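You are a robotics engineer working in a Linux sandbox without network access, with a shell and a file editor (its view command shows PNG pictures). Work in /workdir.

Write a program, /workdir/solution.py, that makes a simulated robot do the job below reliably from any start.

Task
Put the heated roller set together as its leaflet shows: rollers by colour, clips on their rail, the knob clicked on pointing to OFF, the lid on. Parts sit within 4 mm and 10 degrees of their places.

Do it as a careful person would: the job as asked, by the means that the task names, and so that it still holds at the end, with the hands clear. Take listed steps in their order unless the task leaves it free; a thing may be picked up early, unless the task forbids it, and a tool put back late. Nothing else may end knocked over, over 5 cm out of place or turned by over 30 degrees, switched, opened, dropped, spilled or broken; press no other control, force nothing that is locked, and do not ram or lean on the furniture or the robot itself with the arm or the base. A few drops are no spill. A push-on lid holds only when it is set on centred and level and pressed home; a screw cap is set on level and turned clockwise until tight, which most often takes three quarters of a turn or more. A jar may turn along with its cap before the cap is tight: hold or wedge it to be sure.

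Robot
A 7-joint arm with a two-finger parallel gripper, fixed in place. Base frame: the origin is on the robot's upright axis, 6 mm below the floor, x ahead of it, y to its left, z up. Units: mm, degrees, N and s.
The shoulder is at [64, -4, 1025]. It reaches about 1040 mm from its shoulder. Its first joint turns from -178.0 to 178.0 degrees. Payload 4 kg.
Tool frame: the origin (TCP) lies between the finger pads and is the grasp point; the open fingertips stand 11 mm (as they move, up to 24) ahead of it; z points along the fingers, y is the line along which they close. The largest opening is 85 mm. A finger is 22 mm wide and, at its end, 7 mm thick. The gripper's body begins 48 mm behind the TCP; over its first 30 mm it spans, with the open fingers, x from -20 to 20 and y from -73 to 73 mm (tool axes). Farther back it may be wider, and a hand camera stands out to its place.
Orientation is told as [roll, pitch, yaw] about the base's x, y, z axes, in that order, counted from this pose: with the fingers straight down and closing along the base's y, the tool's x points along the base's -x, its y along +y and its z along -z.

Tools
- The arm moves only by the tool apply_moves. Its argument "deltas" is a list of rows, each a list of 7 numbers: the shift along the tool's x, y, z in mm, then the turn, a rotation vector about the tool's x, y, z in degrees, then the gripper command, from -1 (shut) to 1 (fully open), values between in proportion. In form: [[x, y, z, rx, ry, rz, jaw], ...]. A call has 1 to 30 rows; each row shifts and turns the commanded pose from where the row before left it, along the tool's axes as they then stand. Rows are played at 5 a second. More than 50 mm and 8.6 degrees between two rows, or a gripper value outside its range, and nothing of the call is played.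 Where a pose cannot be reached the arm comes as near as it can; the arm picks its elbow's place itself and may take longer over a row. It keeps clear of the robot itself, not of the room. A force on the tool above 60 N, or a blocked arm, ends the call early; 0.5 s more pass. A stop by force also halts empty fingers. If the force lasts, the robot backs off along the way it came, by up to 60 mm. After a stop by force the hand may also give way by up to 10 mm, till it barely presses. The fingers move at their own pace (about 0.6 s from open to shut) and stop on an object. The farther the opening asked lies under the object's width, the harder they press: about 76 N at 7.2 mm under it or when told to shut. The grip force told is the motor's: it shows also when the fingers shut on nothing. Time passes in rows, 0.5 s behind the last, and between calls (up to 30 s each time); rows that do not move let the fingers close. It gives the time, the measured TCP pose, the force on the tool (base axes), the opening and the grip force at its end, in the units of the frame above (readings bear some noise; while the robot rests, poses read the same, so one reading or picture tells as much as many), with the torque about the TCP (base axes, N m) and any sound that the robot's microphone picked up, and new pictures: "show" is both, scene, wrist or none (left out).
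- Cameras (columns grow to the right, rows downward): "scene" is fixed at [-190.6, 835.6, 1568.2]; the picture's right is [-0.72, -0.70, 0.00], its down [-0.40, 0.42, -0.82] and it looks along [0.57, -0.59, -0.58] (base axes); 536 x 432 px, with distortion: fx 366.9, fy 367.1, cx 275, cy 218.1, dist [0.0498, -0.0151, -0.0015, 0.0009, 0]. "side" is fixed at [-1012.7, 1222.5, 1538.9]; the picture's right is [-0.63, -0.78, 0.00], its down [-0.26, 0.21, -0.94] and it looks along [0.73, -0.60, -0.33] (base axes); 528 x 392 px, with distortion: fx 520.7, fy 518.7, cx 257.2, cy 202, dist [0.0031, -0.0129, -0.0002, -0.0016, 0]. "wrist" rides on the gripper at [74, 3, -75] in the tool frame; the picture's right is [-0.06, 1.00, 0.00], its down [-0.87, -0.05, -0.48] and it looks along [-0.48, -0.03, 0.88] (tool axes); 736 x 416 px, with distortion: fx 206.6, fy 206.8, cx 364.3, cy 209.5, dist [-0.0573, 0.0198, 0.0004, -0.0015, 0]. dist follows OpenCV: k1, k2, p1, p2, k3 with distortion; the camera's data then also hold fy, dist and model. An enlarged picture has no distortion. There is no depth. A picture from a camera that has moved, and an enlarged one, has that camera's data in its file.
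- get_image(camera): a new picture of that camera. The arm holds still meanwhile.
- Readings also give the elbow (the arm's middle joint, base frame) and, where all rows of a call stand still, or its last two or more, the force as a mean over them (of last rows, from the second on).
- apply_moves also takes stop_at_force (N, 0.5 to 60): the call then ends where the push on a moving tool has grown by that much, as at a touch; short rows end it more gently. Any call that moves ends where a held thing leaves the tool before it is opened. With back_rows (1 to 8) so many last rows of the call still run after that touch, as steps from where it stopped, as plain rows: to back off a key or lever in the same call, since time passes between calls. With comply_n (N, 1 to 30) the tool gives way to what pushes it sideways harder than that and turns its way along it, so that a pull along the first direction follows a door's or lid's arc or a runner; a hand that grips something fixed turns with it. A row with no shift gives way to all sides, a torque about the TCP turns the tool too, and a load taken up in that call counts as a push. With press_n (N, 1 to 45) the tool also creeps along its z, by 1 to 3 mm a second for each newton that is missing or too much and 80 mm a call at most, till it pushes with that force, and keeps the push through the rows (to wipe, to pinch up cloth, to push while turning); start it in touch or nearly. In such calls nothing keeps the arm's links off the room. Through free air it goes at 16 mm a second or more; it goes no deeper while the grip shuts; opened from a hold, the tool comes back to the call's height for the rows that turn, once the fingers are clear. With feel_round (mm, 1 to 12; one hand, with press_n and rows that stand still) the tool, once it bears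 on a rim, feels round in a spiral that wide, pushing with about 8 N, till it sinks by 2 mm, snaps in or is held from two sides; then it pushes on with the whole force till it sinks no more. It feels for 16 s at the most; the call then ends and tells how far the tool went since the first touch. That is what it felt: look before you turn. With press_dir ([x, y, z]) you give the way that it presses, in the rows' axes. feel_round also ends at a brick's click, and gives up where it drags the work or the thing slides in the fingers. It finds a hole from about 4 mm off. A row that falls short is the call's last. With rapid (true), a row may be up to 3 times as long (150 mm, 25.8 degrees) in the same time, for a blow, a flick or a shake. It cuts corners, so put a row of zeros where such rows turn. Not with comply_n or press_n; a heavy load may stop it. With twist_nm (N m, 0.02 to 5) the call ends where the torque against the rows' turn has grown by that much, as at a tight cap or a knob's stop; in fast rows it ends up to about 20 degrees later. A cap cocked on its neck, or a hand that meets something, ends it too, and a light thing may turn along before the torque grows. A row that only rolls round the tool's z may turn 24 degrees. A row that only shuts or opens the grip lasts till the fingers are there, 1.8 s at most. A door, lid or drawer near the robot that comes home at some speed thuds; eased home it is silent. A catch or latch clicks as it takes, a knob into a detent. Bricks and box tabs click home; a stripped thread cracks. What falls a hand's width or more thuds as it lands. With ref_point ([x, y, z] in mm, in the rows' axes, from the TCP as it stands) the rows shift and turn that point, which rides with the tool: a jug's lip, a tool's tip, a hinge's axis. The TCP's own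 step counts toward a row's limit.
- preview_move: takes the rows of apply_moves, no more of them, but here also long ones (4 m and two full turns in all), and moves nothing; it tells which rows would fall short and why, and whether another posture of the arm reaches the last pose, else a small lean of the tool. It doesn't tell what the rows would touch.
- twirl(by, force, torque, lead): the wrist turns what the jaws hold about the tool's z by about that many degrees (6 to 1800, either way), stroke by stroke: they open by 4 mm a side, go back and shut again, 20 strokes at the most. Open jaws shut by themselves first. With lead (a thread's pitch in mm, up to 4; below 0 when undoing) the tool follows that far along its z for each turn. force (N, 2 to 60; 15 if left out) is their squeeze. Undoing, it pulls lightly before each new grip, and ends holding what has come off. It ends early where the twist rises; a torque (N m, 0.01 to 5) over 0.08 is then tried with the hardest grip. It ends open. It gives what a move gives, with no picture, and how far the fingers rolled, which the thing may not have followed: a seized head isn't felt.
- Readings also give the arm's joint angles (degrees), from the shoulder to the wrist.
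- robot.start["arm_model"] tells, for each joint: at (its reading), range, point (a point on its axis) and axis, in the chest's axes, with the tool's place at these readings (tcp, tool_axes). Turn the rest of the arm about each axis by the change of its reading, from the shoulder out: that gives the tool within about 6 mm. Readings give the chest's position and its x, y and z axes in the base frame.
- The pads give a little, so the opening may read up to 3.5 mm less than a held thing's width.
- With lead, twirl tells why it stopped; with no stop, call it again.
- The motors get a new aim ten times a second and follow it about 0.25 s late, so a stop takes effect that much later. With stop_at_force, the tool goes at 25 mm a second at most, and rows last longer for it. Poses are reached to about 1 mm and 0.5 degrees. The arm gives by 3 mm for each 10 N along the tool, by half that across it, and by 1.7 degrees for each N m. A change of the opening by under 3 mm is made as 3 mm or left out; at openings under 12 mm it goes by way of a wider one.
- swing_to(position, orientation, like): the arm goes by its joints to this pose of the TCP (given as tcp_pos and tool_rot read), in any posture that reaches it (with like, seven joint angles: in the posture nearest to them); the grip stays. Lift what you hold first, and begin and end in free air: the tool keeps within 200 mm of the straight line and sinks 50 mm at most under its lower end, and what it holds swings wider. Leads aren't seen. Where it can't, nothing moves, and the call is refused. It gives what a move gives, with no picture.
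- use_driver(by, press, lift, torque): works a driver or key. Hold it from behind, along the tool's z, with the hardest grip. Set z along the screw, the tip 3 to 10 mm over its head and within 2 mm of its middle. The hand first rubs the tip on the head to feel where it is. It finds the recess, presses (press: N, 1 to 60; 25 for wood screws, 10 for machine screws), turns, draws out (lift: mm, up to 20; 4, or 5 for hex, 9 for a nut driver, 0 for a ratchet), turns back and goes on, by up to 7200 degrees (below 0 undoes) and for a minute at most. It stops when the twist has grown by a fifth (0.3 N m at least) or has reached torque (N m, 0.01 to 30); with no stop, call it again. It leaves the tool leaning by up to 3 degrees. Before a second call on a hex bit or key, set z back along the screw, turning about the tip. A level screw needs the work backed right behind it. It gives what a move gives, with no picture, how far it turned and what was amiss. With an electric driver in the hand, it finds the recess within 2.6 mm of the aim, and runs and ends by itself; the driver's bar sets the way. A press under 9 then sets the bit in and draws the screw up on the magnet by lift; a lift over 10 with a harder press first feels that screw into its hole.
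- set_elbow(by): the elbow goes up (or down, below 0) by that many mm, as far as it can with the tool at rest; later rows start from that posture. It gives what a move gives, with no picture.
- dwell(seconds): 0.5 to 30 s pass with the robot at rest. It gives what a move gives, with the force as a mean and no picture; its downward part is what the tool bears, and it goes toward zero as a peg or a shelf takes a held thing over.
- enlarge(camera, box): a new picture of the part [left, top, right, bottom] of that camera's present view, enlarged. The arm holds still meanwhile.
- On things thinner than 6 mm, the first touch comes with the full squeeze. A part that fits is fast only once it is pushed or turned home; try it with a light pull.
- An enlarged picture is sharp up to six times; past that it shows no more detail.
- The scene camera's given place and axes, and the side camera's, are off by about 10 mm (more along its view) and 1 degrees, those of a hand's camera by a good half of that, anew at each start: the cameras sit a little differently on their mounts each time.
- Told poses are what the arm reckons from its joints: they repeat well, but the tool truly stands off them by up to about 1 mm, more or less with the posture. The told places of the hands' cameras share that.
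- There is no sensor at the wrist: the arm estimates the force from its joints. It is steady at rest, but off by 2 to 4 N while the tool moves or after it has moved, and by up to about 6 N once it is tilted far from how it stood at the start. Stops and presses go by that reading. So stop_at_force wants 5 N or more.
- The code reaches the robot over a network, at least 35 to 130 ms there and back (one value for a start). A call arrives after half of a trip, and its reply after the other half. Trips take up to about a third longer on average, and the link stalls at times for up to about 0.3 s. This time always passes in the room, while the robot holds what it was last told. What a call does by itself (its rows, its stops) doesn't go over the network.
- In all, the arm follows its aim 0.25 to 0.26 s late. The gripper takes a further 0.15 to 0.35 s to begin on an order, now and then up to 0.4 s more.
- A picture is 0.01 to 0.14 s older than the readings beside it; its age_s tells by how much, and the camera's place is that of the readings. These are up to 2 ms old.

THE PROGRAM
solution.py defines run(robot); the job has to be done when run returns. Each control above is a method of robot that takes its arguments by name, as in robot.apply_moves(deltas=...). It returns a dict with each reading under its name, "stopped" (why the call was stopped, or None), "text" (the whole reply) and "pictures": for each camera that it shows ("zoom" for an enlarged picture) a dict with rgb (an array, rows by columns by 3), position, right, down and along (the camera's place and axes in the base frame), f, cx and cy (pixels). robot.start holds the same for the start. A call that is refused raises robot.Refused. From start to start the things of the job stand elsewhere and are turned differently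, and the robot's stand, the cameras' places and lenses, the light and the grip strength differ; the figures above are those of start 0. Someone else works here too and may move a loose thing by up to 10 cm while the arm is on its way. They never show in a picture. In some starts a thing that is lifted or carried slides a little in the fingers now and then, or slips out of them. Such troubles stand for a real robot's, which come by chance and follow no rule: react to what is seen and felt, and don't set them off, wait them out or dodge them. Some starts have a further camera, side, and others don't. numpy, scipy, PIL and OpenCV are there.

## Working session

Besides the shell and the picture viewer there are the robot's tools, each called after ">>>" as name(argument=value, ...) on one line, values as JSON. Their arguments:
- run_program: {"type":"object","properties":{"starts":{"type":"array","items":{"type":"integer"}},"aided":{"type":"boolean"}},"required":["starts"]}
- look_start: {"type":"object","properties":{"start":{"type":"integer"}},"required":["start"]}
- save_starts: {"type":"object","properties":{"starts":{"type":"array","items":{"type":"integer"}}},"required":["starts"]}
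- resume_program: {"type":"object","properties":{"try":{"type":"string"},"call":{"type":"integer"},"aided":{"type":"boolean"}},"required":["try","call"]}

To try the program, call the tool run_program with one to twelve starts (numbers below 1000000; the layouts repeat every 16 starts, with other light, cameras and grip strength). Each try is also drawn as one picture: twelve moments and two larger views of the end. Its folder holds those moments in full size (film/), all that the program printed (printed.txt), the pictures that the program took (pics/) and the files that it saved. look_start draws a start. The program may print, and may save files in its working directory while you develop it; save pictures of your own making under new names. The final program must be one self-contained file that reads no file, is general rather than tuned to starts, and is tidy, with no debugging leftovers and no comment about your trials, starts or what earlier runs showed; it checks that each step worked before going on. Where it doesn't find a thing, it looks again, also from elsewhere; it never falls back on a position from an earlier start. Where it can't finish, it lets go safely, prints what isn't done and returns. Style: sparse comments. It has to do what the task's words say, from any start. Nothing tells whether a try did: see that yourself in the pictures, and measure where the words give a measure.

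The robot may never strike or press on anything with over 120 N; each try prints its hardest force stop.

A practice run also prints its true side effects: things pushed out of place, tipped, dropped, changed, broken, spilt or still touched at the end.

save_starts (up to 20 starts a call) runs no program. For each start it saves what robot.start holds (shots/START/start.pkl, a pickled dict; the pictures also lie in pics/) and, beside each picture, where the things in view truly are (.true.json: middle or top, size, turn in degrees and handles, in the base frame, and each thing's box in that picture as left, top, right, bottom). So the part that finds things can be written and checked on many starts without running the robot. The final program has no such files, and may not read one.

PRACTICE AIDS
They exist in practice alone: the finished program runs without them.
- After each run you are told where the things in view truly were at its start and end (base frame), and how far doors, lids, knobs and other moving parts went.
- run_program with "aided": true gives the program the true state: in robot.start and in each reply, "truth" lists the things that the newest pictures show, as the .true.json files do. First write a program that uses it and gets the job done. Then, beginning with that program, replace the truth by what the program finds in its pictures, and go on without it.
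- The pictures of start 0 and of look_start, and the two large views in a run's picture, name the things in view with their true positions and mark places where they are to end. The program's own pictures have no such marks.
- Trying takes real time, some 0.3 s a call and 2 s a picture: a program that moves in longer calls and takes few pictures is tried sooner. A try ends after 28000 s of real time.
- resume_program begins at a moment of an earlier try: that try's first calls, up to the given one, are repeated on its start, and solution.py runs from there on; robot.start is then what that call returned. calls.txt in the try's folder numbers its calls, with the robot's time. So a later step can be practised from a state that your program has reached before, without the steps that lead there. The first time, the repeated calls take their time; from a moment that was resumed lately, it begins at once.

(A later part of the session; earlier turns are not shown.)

View /workdir/pics/a.png

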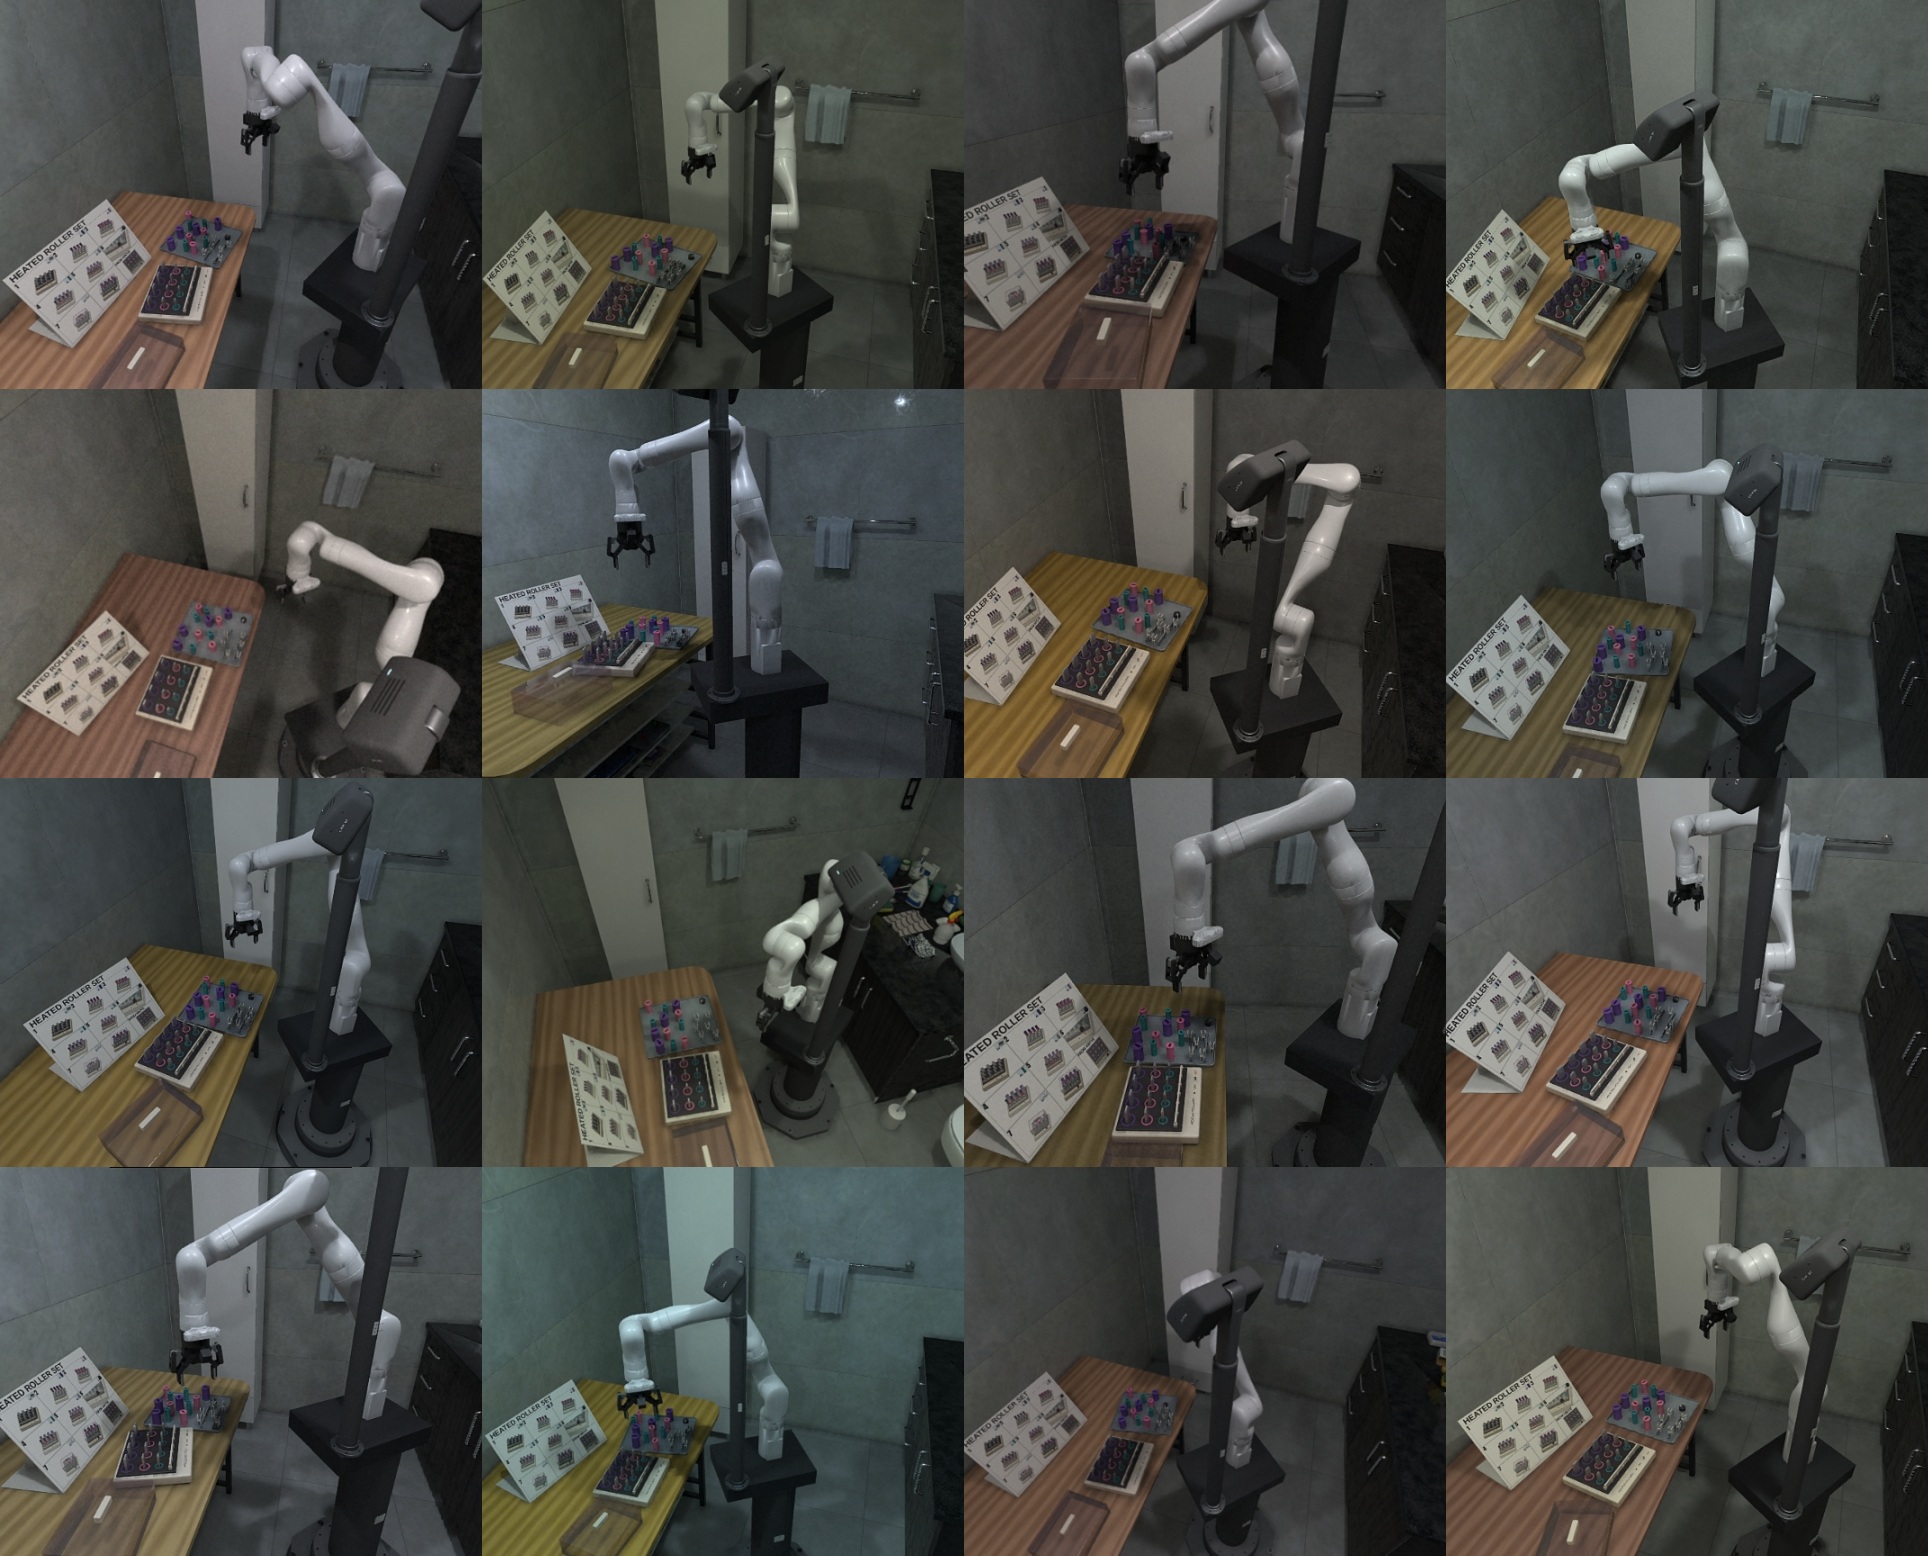

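View /workdir/pics/b.png

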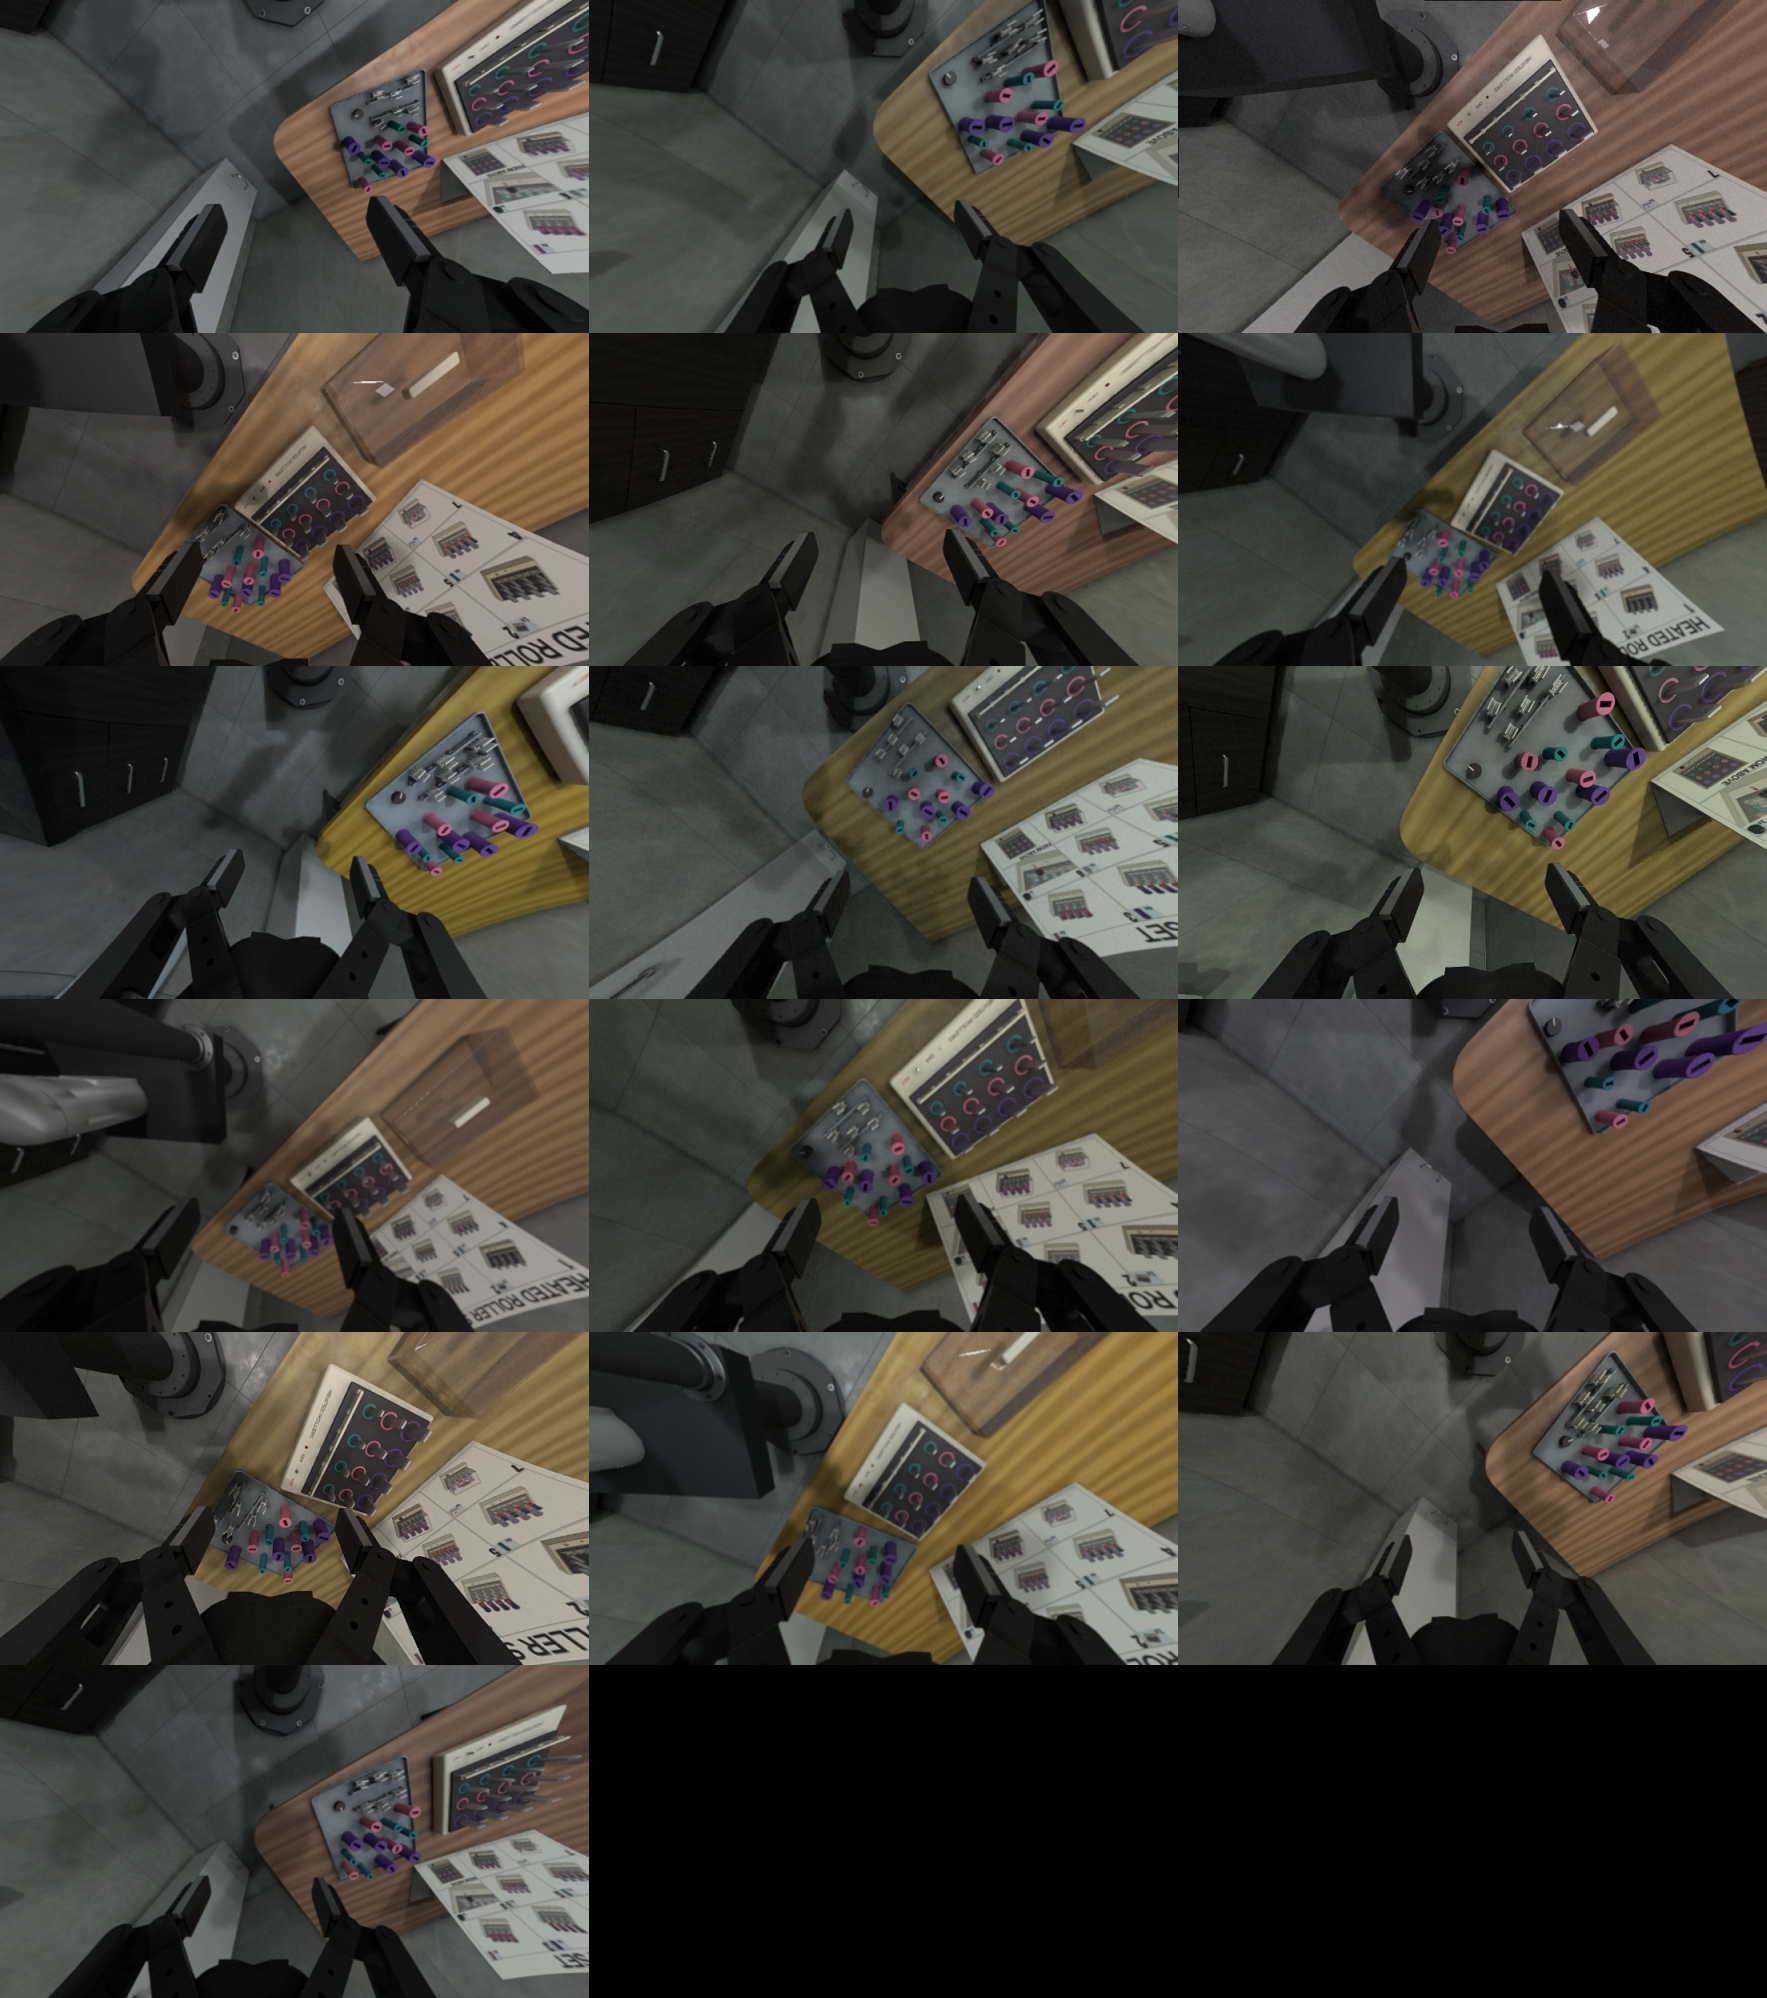

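```bash
cd /workdir; cat > dev/base.py <<'E'
import pickle
import numpy as np
import cv2
from scipy.spatial.transform import Rotation as Rot

R0 = np.diag([-1.0, 1.0, -1.0])

def tool_axes(rpy):
    return Rot.from_euler('xyz', rpy, degrees=True).as_matrix() @ R0

def down(yaw, lean=0.0):
    return Rot.from_euler('yz', [lean, yaw], degrees=True).as_matrix() @ R0

class Arm:
    def __init__(s, robot):
        s.r = robot; s.last = robot.start
        s.p = np.array(s.last['tcp_pos'], float); s.R = tool_axes(s.last['tool_rot']); s.jaw = 1.0
        s.n = 0
    def go(s, p, R=None, jaw=None, step=40, hold=0, **kw):
        p = np.array(p, float)
        R = s.R if R is None else R
        if jaw is not None: s.jaw = jaw / 42.5 - 1
        p0 = np.array(s.last['tcp_pos'], float); Ra = tool_axes(s.last['tool_rot'])
        rv = Rot.from_matrix(Ra.T @ R).as_rotvec(degrees=True)
        n = int(max(1, np.ceil(np.linalg.norm(p - p0) / step), np.ceil(np.linalg.norm(rv) / 8)))
        rows = []
        for k in range(n):
            Rk = Ra @ Rot.from_rotvec(rv * k / n, degrees=True).as_matrix()
            rows.append([*(Rk.T @ (p - p0) / n), *(rv / n), s.jaw])
        rows += [[0, 0, 0, 0, 0, 0, s.jaw]] * hold
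        rows = [[float(v) for v in r] for r in rows]
        for i in range(0, len(rows), 30):
            s.last = s.r.apply_moves(deltas=rows[i:i + 30], **kw)
        s.p, s.R = p, R
        L = s.last
        print('go', p.round(1), '->', L['tcp_pos'], L['tool_rot'], 'F', L['wrist_force'], 'T', L['torque'], 'w', L['grip_width'], L['grip_force'], 'q', L['joint angles'], 't', L['clock'], L['stopped'], [l for l in L['text'].split('\n') if not l.startswith(('clock','tcp_pos','tool_rot','wrist_f','torque','grip_','joint a','elbow','chest'))])
        return L
    def keep(s, p, name):
        pickle.dump(dict(p, tcp=s.last['tcp_pos'], rot=s.last['tool_rot']), open(f'{name}.pkl', 'wb'))
        return p
    def pic(s, name, cam='wrist'):
        return s.keep(s.r.get_image(camera=cam)['pictures'][cam], name)
    def zoom(s, name, box, cam='wrist'):
        r = s.r.enlarge(camera=cam, box=[int(round(v)) for v in box])
        p = r['pictures']['zoom']
        print(name, box, p['rgb'].shape, {k: v for k, v in p.items() if k != 'rgb'})
        return s.keep(p, name)

def project(c, P):
    d = np.asarray(P, float) - c['position']
    z = d @ c['along']; x = d @ c['right'] / z; y = d @ c['down'] / z
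    if c.get('dist') is not None:
        k1, k2, p1, p2, k3 = c['dist']; r2 = x * x + y * y
        g = 1 + r2 * (k1 + r2 * (k2 + r2 * k3))
        x, y = x * g + 2 * p1 * x * y + p2 * (r2 + 2 * x * x), y * g + p1 * (r2 + 2 * y * y) + 2 * p2 * x * y
    return np.stack([c['f'] * x + c['cx'], c.get('fy', c['f']) * y + c['cy']], -1)

def box_at(c, P, r):
    u = project(c, P); h = r * c['f'] / ((np.asarray(P) - c['position']) @ c['along'])
    H, W = c['rgb'].shape[:2]
    return [max(0, u[0] - h), max(0, u[1] - h), min(W, u[0] + h), min(H, u[1] + h)]
E
cat dev/base.py > solution.py; cat >> solution.py <<'E'

def run(robot):
    a = Arm(robot)
    print(robot.start.get('truth'))
    a.zoom('s_leaf', [0, 215, 170, 390], 'scene')
    H = np.array([483., 476, 680]); yaw = -52
    ex = np.array([np.cos(np.radians(yaw)), np.sin(np.radians(yaw)), 0]); ey = np.array([-ex[1], ex[0], 0]); ez = np.array([0, 0, 1.])
    a.go(H - 40 * ey + 270 * ez, down(yaw + 90, -25))
    c = a.pic('leaf')
    a.zoom('leaf0', [200, 100, 530, 330])
    for i, x in enumerate([250, 320, 390]):
        for j, y in enumerate([130, 190, 250]):
            a.zoom(f'leaf_{i}{j}', [x, y, x + 100, y + 70])
    a.go(H + 30 * ey + 130 * ez, down(yaw + 90, 28))
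    c = a.pic('heater')
    a.zoom('heater0', box_at(c, H, 140))
    T = np.array([620., 240, 660])
    a.go(T + 30 * ey + 150 * ez, down(yaw + 90, 28))
    r = robot.get_image(camera='wrist'); print(r.get('truth'))
    c = a.pic('tray')
    a.zoom('tray0', box_at(c, T, 170))
    L = H - 260 * ex
    a.go(L + 30 * ey + 170 * ez, down(yaw + 90, 28))
    r = robot.get_image(camera='wrist'); print(r.get('truth'))
    c = a.pic('lid')
    a.zoom('lid0', box_at(c, L, 170))
E
```

```text
(no output)
```

>>> run_program(starts=[0], aided=true)

```text
start 0: the program ran to its end; ended at 11 s after 24 calls; force stops 0; side effects: none; picture: runs/002_start0/film.png
truly, at the start (base frame, mm): roller heater middle [483.0, 476.0, 680.0], turned -52.0 degrees; large hair roller middle [709.0, 293.0, 669.0], turned 31.0 degrees; large hair roller middle [633.0, 154.0, 669.0], turned 155.0 degrees; large hair roller middle [676.0, 236.0, 669.0], turned -96.0 degrees; large hair roller middle [683.0, 357.0, 669.0], turned 84.0 degrees; medium hair roller middle [598.0, 314.0, 669.0], turned -140.0 degrees; medium hair roller middle [758.0, 208.0, 669.0], turned 158.0 degrees; medium hair roller middle [647.0, 293.0, 669.0], turned 99.0 degrees; medium hair roller middle [630.0, 233.0, 669.0], turned 95.0 degrees; small hair roller middle [715.0, 238.0, 669.0], turned -98.0 degrees; small hair roller middle [591.0, 260.0, 669.0], turned 117.0 degrees; small hair roller middle [630.0, 327.0, 669.0], turned -18.0 degrees; small hair roller middle [672.0, 193.0, 669.0], turned -106.0 degrees; roller clip middle [488.0, 276.0, 661.0], turned 114.0 degrees; roller clip middle [517.0, 244.0, 662.0], turned 109.0 degrees; roller clip middle [515.0, 205.0, 661.0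], turned 105.0 degrees
truly, at the end (base frame, mm): roller heater middle [483.0, 476.0, 680.0], turned -52.0 degrees; large hair roller middle [709.0, 293.0, 669.0], turned 31.0 degrees; large hair roller middle [633.0, 154.0, 669.0], turned 155.0 degrees; large hair roller middle [676.0, 236.0, 669.0], turned -96.0 degrees; large hair roller middle [683.0, 357.0, 669.0], turned 84.0 degrees; medium hair roller middle [598.0, 314.0, 669.0], turned -140.0 degrees; medium hair roller middle [758.0, 208.0, 669.0], turned 158.0 degrees; medium hair roller middle [647.0, 293.0, 669.0], turned 99.0 degrees; medium hair roller middle [630.0, 233.0, 669.0], turned 95.0 degrees; small hair roller middle [715.0, 238.0, 669.0], turned -98.0 degrees; small hair roller middle [591.0, 260.0, 669.0], turned 117.0 degrees; small hair roller middle [630.0, 327.0, 669.0], turned -18.0 degrees; small hair roller middle [672.0, 193.0, 669.0], turned -106.0 degrees; roller clip middle [488.0, 276.0, 661.0], turned 114.0 degrees; roller clip middle [517.0, 244.0, 662.0], turned 109.0 degrees; roller clip middle [515.0, 205.0, 661.0], turned 105.0 degrees
re': [709.0, 293.0, 669.0], 'size': [31.0, 31.0, 51.0], 'yaw': 31.0, 'tilt': 0, 'foot_top_z': [644.0, 695.0]}, {'name': 'large hair roller', 'centre': [633.0, 154.0, 669.0], 'size': [31.0, 31.0, 51.0], 'yaw': 155.0, 'tilt': 0, 'foot_top_z': [644.0, 695.0]}, {'name': 'large hair roller', 'centre': [676.0, 236.0, 669.0], 'size': [31.0, 31.0, 51.0], 'yaw': -96.0, 'tilt': 0, 'foot_top_z': [644.0, 695.0]}, {'name': 'large hair roller', 'centre': [683.0, 357.0, 669.0], 'size': [31.0, 31.0, 51.0], 'yaw': 84.0, 'tilt': 0, 'foot_top_z': [644.0, 695.0]}, {'name': 'medium hair roller', 'centre': [598.0, 314.0, 669.0], 'size': [25.0, 25.0, 51.0],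 'yaw': -140.0, 'tilt': 0, 'foot_top_z': [644.0, 695.0]}, {'name': 'medium hair roller', 'centre': [758.0, 208.0, 669.0], 'size': [25.0, 25.0, 51.0], 'yaw': 158.0, 'tilt': 0, 'foot_top_z': [644.0, 695.0]}, {'name': 'medium hair roller', 'centre': [647.0, 293.0, 669.0], 'size': [25.0, 25.0, 51.0], 'yaw': 99.0, 'tilt': 0, 'foot_top_z': [644.0, 695.0]}, {'name': 'medium hair roller', 'centre': [630.0, 233.0, 669.0], 'size': [25.0, 25.0, 51.0], 'yaw': 95.0, 'tilt': 0, 'foot_top_z': [644.0, 695.0]}, {'name': 'small hair roller', 'centre': [715.0, 238.0, 669.0], 'size': [20.0, 20.0, 51.0], 'yaw': -98.0, 'tilt': 0, 'foot_top_z': [644.0, 695.0]}, {'name': 'small hair roller', 'centre': [591.0, 260.0, 669.0], 'size': [20.0, 20.0, 51.0], 'yaw': 117.0, 'tilt': 0, 'foot_top_z': [644.0, 695.0]}, {'name': 'small hair roller', 'centre': [630.0, 327.0, 669.0], 'size': [20.0, 20.0, 51.0], 'yaw': -18.0, 'tilt': 0, 'foot_top_z': [644.0, 695.0]}, {'name': 'small hair roller', 'centre': [672.0, 193.0, 669.0], 'size': [20.0, 20.0, 51.0], 'yaw': -106.0, 'tilt': 0, 'foot_top_z': [644.0, 695.0]}, {'name': 'roller clip', 'centre': [488.0, 276.0, 661.0], 'size': [19.0, 15.0, 34.0], 'yaw': 114.0, 'tilt': 0, 'foot_top_z': [644.0, 678.0]}, {'name': 'roller clip', 'centre': [517.0, 244.0, 662.0], 'size': [19.0, 15.0, 34.0], 'yaw': 109.0, 'tilt': 0, 'foot_top_z': [645.0, 679.0]}, {'name': 'roller clip', 'centre': [515.0, 205.0, 661.0], 'size': [19.0, 15.0, 34.0], 'yaw': 105.0, 'tilt': 0, 'foot_top_z': [644.0, 678.0]}]
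lid0 [np.float64(530.5439081009324), np.float64(51.048850700304456), 736, np.float64(340.2816191332551)] (416, 736, 3) {'position': array([515.1, 360.3, 928.1]), 'right': array([-0.5724,  0.8198, -0.0159]), 'down': array([0.8056, 0.5658, 0.1757]), 'along': array([ 0.153 ,  0.0878, -0.9844]), 'f': 284.8, 'cx': 71.3, 'cy': 228.5, 'age_s': 0.022}
```

```bash
cd /workdir; ls runs/ runs/002_start0 runs/002_start0/*/; cut -c1-420 runs/002_start0/printed.txt; cat runs/002_start0/calls.txt | cut -c1-200
```

```text
runs/:
002_start0

runs/002_start0:
calls.txt
film
film.png
heater.pkl
heater0.pkl
leaf.pkl
leaf0.pkl
leaf_00.pkl
leaf_01.pkl
leaf_02.pkl
leaf_10.pkl
leaf_11.pkl
leaf_12.pkl
leaf_20.pkl
leaf_21.pkl
leaf_22.pkl
lid.pkl
lid0.pkl
pics
printed.txt
s_leaf.pkl
solution.py
tray.pkl
tray0.pkl

runs/002_start0/film/:
00_0s.png
01_0s.png
02_0s.png
03_7s.png
04_7s.png
05_7s.png
06_7s.png
07_7s.png
08_7s.png
09_11s.png
10_11s.png
11_11s.png

runs/002_start0/pics/:
000_scene.json
000_scene.png
000_side.json
000_side.png
000_wrist.json
000_wrist.png
001_zoom.json
001_zoom.png
003_wrist.json
003_wrist.png
004_zoom.json
004_zoom.png
005_zoom.json
005_zoom.png
006_zoom.json
006_zoom.png
007_zoom.json
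007_zoom.png
008_zoom.json
008_zoom.png
009_zoom.json
009_zoom.png
010_zoom.json
010_zoom.png
011_zoom.json
011_zoom.png
012_zoom.json
012_zoom.png
013_zoom.json
013_zoom.png
016_wrist.json
016_wrist.png
017_zoom.json
017_zoom.png
019_wrist.json
019_wrist.png
020_wrist.json
020_wrist.png
021_zoom.json
021_zoom.png
023_wrist.json
023_wrist.png
024_wrist.json
024_wrist.png
025_zoom.json
025_zoom.png
[{'name': 'roller heater', 'centre': [483.0, 476.0, 680.0], 'size': [216.0, 201.0, 80.0], 'yaw': -52.0, 'tilt': 0, 'foot_top_z': [640.0, 720.0]}, {'name': 'large hair roller', 'centre': [709.0, 293.0, 669.0], 'size': [31.0, 31.0, 51.0], 'yaw': 31.0, 'tilt': 0, 'foot_top_z': [644.0, 695.0]}, {'name': 'large hair roller', 'centre': [633.0, 154.0, 669.0], 'size': [31.0, 31.0, 51.0], 'yaw': 155.0, 'tilt': 0, 'foot_top_z'
s_leaf [0, 215, 170, 390] (434, 536, 3) {'position': array([-190.6,  835.6, 1568.2]), 'right': array([-0.7188, -0.6953,  0.    ]), 'down': array([-0.4027,  0.4163, -0.8152]), 'along': array([ 0.5668, -0.5859, -0.5792]), 'f': 919.9, 'cx': 679.6, 'cy': 7.6, 'age_s': 0.042}
go [451.5 451.4 950. ] -> [451.5, 451.9, 949.2] [0.0, -24.9, 37.9] F [-2.1, -1.4, -0.4] T [0.13, -0.23, -0.02] w 85.2 0.1 q [93.6, 46.6, 75.1, 94.2, -59.9, 54.6, -147.2] t 3.3 None ["joints allow a turn about the tool's z of: [30.0, -360.0]"]
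leaf0 [200, 100, 530, 330] (416, 736, 3) {'position': array([372.1, 393.1, 985.3]), 'right': array([-0.5714,  0.8201,  0.0295]), 'down': array([0.4985, 0.3183, 0.8064]), 'along': array([ 0.6519,  0.4754, -0.5906]), 'f': 358.8, 'cx': 365.3, 'cy': 198.1, 'age_s': 0.03}
leaf_00 [250, 130, 350, 200] (416, 736, 3) {'position': array([372.1, 393.1, 985.4]), 'right': array([-0.5714,  0.8201,  0.0297]), 'down': array([0.4984, 0.3181, 0.8065]), 'along': array([ 0.6519,  0.4756, -0.5905]), 'f': 1198.7, 'cx': 747.7, 'cy': 471.3, 'age_s': 0.043}
leaf_01 [250, 190, 350, 260] (416, 736, 3) {'position': array([372.2, 393. , 985.4]), 'right': array([-0.5713,  0.8202,  0.0298]), 'down': array([0.4985, 0.318 , 0.8065]), 'along': array([ 0.652 ,  0.4756, -0.5904]), 'f': 1209.4, 'cx': 749.6, 'cy': 115.9, 'age_s': 0.05}
leaf_02 [250, 250, 350, 320] (416, 736, 3) {'position': array([372.2, 393. , 985.5]), 'right': array([-0.5713,  0.8202,  0.0298]), 'down': array([0.4985, 0.3179, 0.8066]), 'along': array([ 0.652 ,  0.4756, -0.5904]), 'f': 1181.4, 'cx': 743.7, 'cy': -232.1, 'age_s': 0.033}
leaf_10 [320, 130, 420, 200] (416, 736, 3) {'position': array([372.2, 393. , 985.5]), 'right': array([-0.5712,  0.8202,  0.0299]), 'down': array([0.4986, 0.3178, 0.8066]), 'along': array([ 0.652 ,  0.4756, -0.5904]), 'f': 1211.1, 'cx': 333.2, 'cy': 471.8, 'age_s': 0.026}
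leaf_11 [320, 190, 420, 260] (416, 736, 3) {'position': array([372.2, 393. , 985.5]), 'right': array([-0.5712,  0.8202,  0.03  ]), 'down': array([0.4986, 0.3177, 0.8066]), 'along': array([ 0.652 ,  0.4756, -0.5904]), 'f': 1220.2, 'cx': 333.3, 'cy': 115.7, 'age_s': 0.052}
leaf_12 [320, 250, 420, 320] (416, 736, 3) {'position': array([372.2, 392.9, 985.5]), 'right': array([-0.5712,  0.8202,  0.0299]), 'down': array([0.4985, 0.3178, 0.8066]), 'along': array([ 0.652 ,  0.4756, -0.5904]), 'f': 1195.2, 'cx': 333.3, 'cy': -234.8, 'age_s': 0.022}
leaf_20 [390, 130, 490, 200] (416, 736, 3) {'position': array([372.2, 392.9, 985.5]), 'right': array([-0.5712,  0.8202,  0.0299]), 'down': array([0.4986, 0.3178, 0.8065]), 'along': array([ 0.652 ,  0.4756, -0.5904]), 'f': 1190.0, 'cx': -79.2, 'cy': 470.9, 'age_s': 0.048}
leaf_21 [390, 190, 490, 260] (416, 736, 3) {'position': array([372.2, 392.9, 985.5]), 'right': array([-0.5712,  0.8202,  0.0298]), 'down': array([0.4986, 0.3179, 0.8065]), 'along': array([ 0.652 ,  0.4755, -0.5904]), 'f': 1200.5, 'cx': -81.3, 'cy': 115.7, 'age_s': 0.021}
leaf_22 [390, 250, 490, 320] (416, 736, 3) {'position': array([372.2, 392.9, 985.5]), 'right': array([-0.5712,  0.8202,  0.0298]), 'down': array([0.4986, 0.3179, 0.8065]), 'along': array([ 0.652 ,  0.4755, -0.5905]), 'f': 1171.4, 'cx': -73.9, 'cy': -230.1, 'age_s': 0.051}
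go [506.6 494.5 810. ] -> [489.2, 481.0, 853.5] [-0.2, 11.5, 37.9] F [-2.6, -1.8, 1.2] T [0.19, -0.3, 0.01] w 85.2 0.0 q [58.8, 74.0, 68.5, 26.9, -62.8, 106.4, -175.7] t 7.0 None ['out of reach, approached as far as the arm can: row 5 (row 5: joint 7 at its end (1 is at the shoulder); short by 4.0 mm and 1.0 degrees)', "joints allow a turn about the tool's z of: [0.0, -360.0]"]
heater0 [np.float64(256.7447697588461), np.float64(76.30690748184388), np.float64(475.794906748488), np.float64(295.3570444714858)] (416, 736, 3) {'position': array([441.3, 447.4, 941.1]), 'right': array([-0.5697,  0.8218, -0.0105]), 'down': array([0.7821, 0.546 , 0.3006]), 'along': array([ 0.2528,  0.1632, -0.9537]), 'f': 380.8, 'cx': 362.8, 'cy': 254.5, 'age_s': 0.033}
go [643.6 258.5 810. ] -> [559.0, 380.0, 833.5] [-0.1, 18.9, 38.1] F [-0.5, -0.8, 1.9] T [0.16, -0.13, -0.12] w 85.2 0.1 q [41.4, 80.4, 78.5, 7.8, -75.6, 116.8, -175.0] t 9.4 None ['out of reach, approached as far as the arm can: row 4 (row 4: joint 6, 7 at its end (1 is at the shoulder); short by 32.0 mm and 2.0 degrees)', "joints allow a turn about the tool's z of: [0.0, -350.0]"]
[{'name': 'roller heater', 'centre': [483.0, 476.0, 680.0], 'size': [216.0, 201.0, 80.0], 'yaw': -52.0, 'tilt': 0, 'foot_top_z': [640.0, 720.0]}, {'name': 'large hair roller', 'centre': [709.0, 293.0, 669.0], 'size': [31.0, 31.0, 51.0], 'yaw': 31.0, 'tilt': 0, 'foot_top_z': [644.0, 695.0]}, {'name': 'large hair roller', 'centre': [633.0, 154.0, 669.0], 'size': [31.0, 31.0, 51.0], 'yaw': 155.0, 'tilt': 0, 'foot_top_z'
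tray0 [np.float64(123.7359029586114), np.float64(55.392185390155646), np.float64(384.6981934172492), np.float64(316.3544758487934)] (416, 736, 3) {'position': array([520.9, 353. , 928.2]), 'right': array([-0.5726,  0.8197, -0.0155]), 'down': array([0.8054, 0.566 , 0.1757]), 'along': array([ 0.1528,  0.0881, -0.9843]), 'f': 318.2, 'cx': 543.3, 'cy': 246.2, 'age_s': 0.038}
go [346.6 699.4 850. ] -> [553.2, 387.3, 833.5] [-0.1, 18.9, 38.1] F [-1.4, -1.3, 1.1] T [0.2, -0.17, 0.05] w 85.2 0.1 q [42.6, 80.7, 84.5, 8.4, -81.6, 117.2, -175.5] t 10.9 None ['out of reach, approached as far as the arm can: row 1 (row 1: joint 6, 7 at its end (1 is at the shoulder); short by 29.0 mm and 1.0 degrees)', "joints allow a turn about the tool's z of: [0.0, -350.0]"]
[{'name': 'roller heater', 'centre': [483.0, 476.0, 680.0], 'size': [216.0, 201.0, 80.0], 'yaw': -52.0, 'tilt': 0, 'foot_top_z': [640.0, 720.0]}, {'name': 'large hair roller', 'centre': [709.0, 293.0, 669.0], 'size': [31.0, 31.0, 51.0], 'yaw': 31.0, 'tilt': 0, 'foot_top_z': [644.0, 695.0]}, {'name': 'large hair roller', 'centre': [633.0, 154.0, 669.0], 'size': [31.0, 31.0, 51.0], 'yaw': 155.0, 'tilt': 0, 'foot_top_z'
lid0 [np.float64(530.5439081009324), np.float64(51.048850700304456), 736, np.float64(340.2816191332551)] (416, 736, 3) {'position': array([515.1, 360.3, 928.1]), 'right': array([-0.5724,  0.8198, -0.0159]), 'down': array([0.8056, 0.5658, 0.1757]), 'along': array([ 0.153 ,  0.0878, -0.9844]), 'f': 284.8, 'cx': 71.3, 'cy': 228.5, 'age_s': 0.022}
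1 0.1 s enlarge
2 3.3 s apply_moves
3 3.4 s get_image
4 3.6 s enlarge
5 3.8 s enlarge
6 3.9 s enlarge
7 4.0 s enlarge
8 4.2 s enlarge
9 4.4 s enlarge
10 4.5 s enlarge
11 4.7 s enlarge
12 4.8 s enlarge
13 5.0 s enlarge
14 7.0 s apply_moves
15 7.1 s get_image
16 7.3 s enlarge
17 9.4 s apply_moves
18 9.5 s get_image
19 9.7 s get_image
20 9.8 s enlarge
21 10.9 s apply_moves
22 11.1 s get_image
23 11.2 s get_image
24 11.3 s enlarge
```

View /workdir/runs/002_start0/film.png

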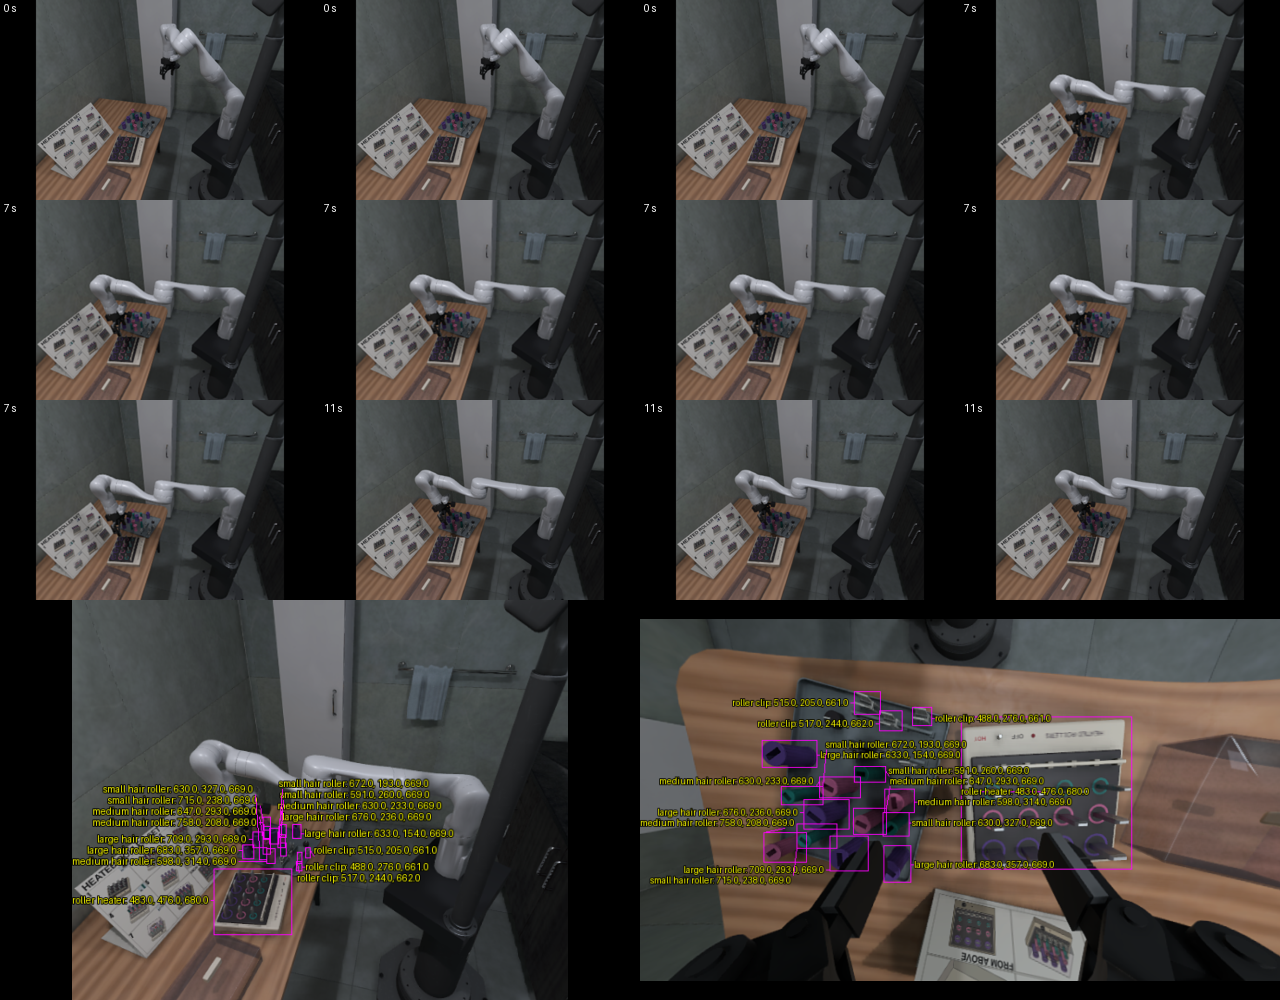

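```bash
cd /workdir; cat > dev/stitch.py <<'E'
import pickle,glob,sys,cv2,numpy as np
def stitch(files,f=1200,rot=True):
    cs=[pickle.load(open(x,'rb')) for x in files]
    x0=min(-c['cx']/c['f'] for c in cs);x1=max((c['rgb'].shape[1]-c['cx'])/c['f'] for c in cs)
    y0=min(-c['cy']/c['f'] for c in cs);y1=max((c['rgb'].shape[0]-c['cy'])/c['f'] for c in cs)
    W,H=int((x1-x0)*f),int((y1-y0)*f)
    out=np.zeros((H,W,3),np.uint8)
    for c in cs:
        s=f/c['f']
        M=np.array([[s,0,(-c['cx']/c['f']-x0)*f],[0,s,(-c['cy']/c['f']-y0)*f]])
        w=cv2.warpAffine(c['rgb'],M,(W,H),flags=cv2.INTER_CUBIC);m=cv2.warpAffine(np.full(c['rgb'].shape[:2],255,np.uint8),M,(W,H))
        m=cv2.erode(m,np.ones((5,5),np.uint8))
        out[m==255]=w[m==255]
    out=out[...,::-1]
    return out[::-1,::-1] if rot else out
if __name__=='__main__':
    cv2.imwrite(sys.argv[1],stitch(sys.argv[3:],float(sys.argv[2])))
E
python3 dev/stitch.py pics/a.png 1400 runs/002_start0/leaf_*.pkl
```

```text
(no output)
```

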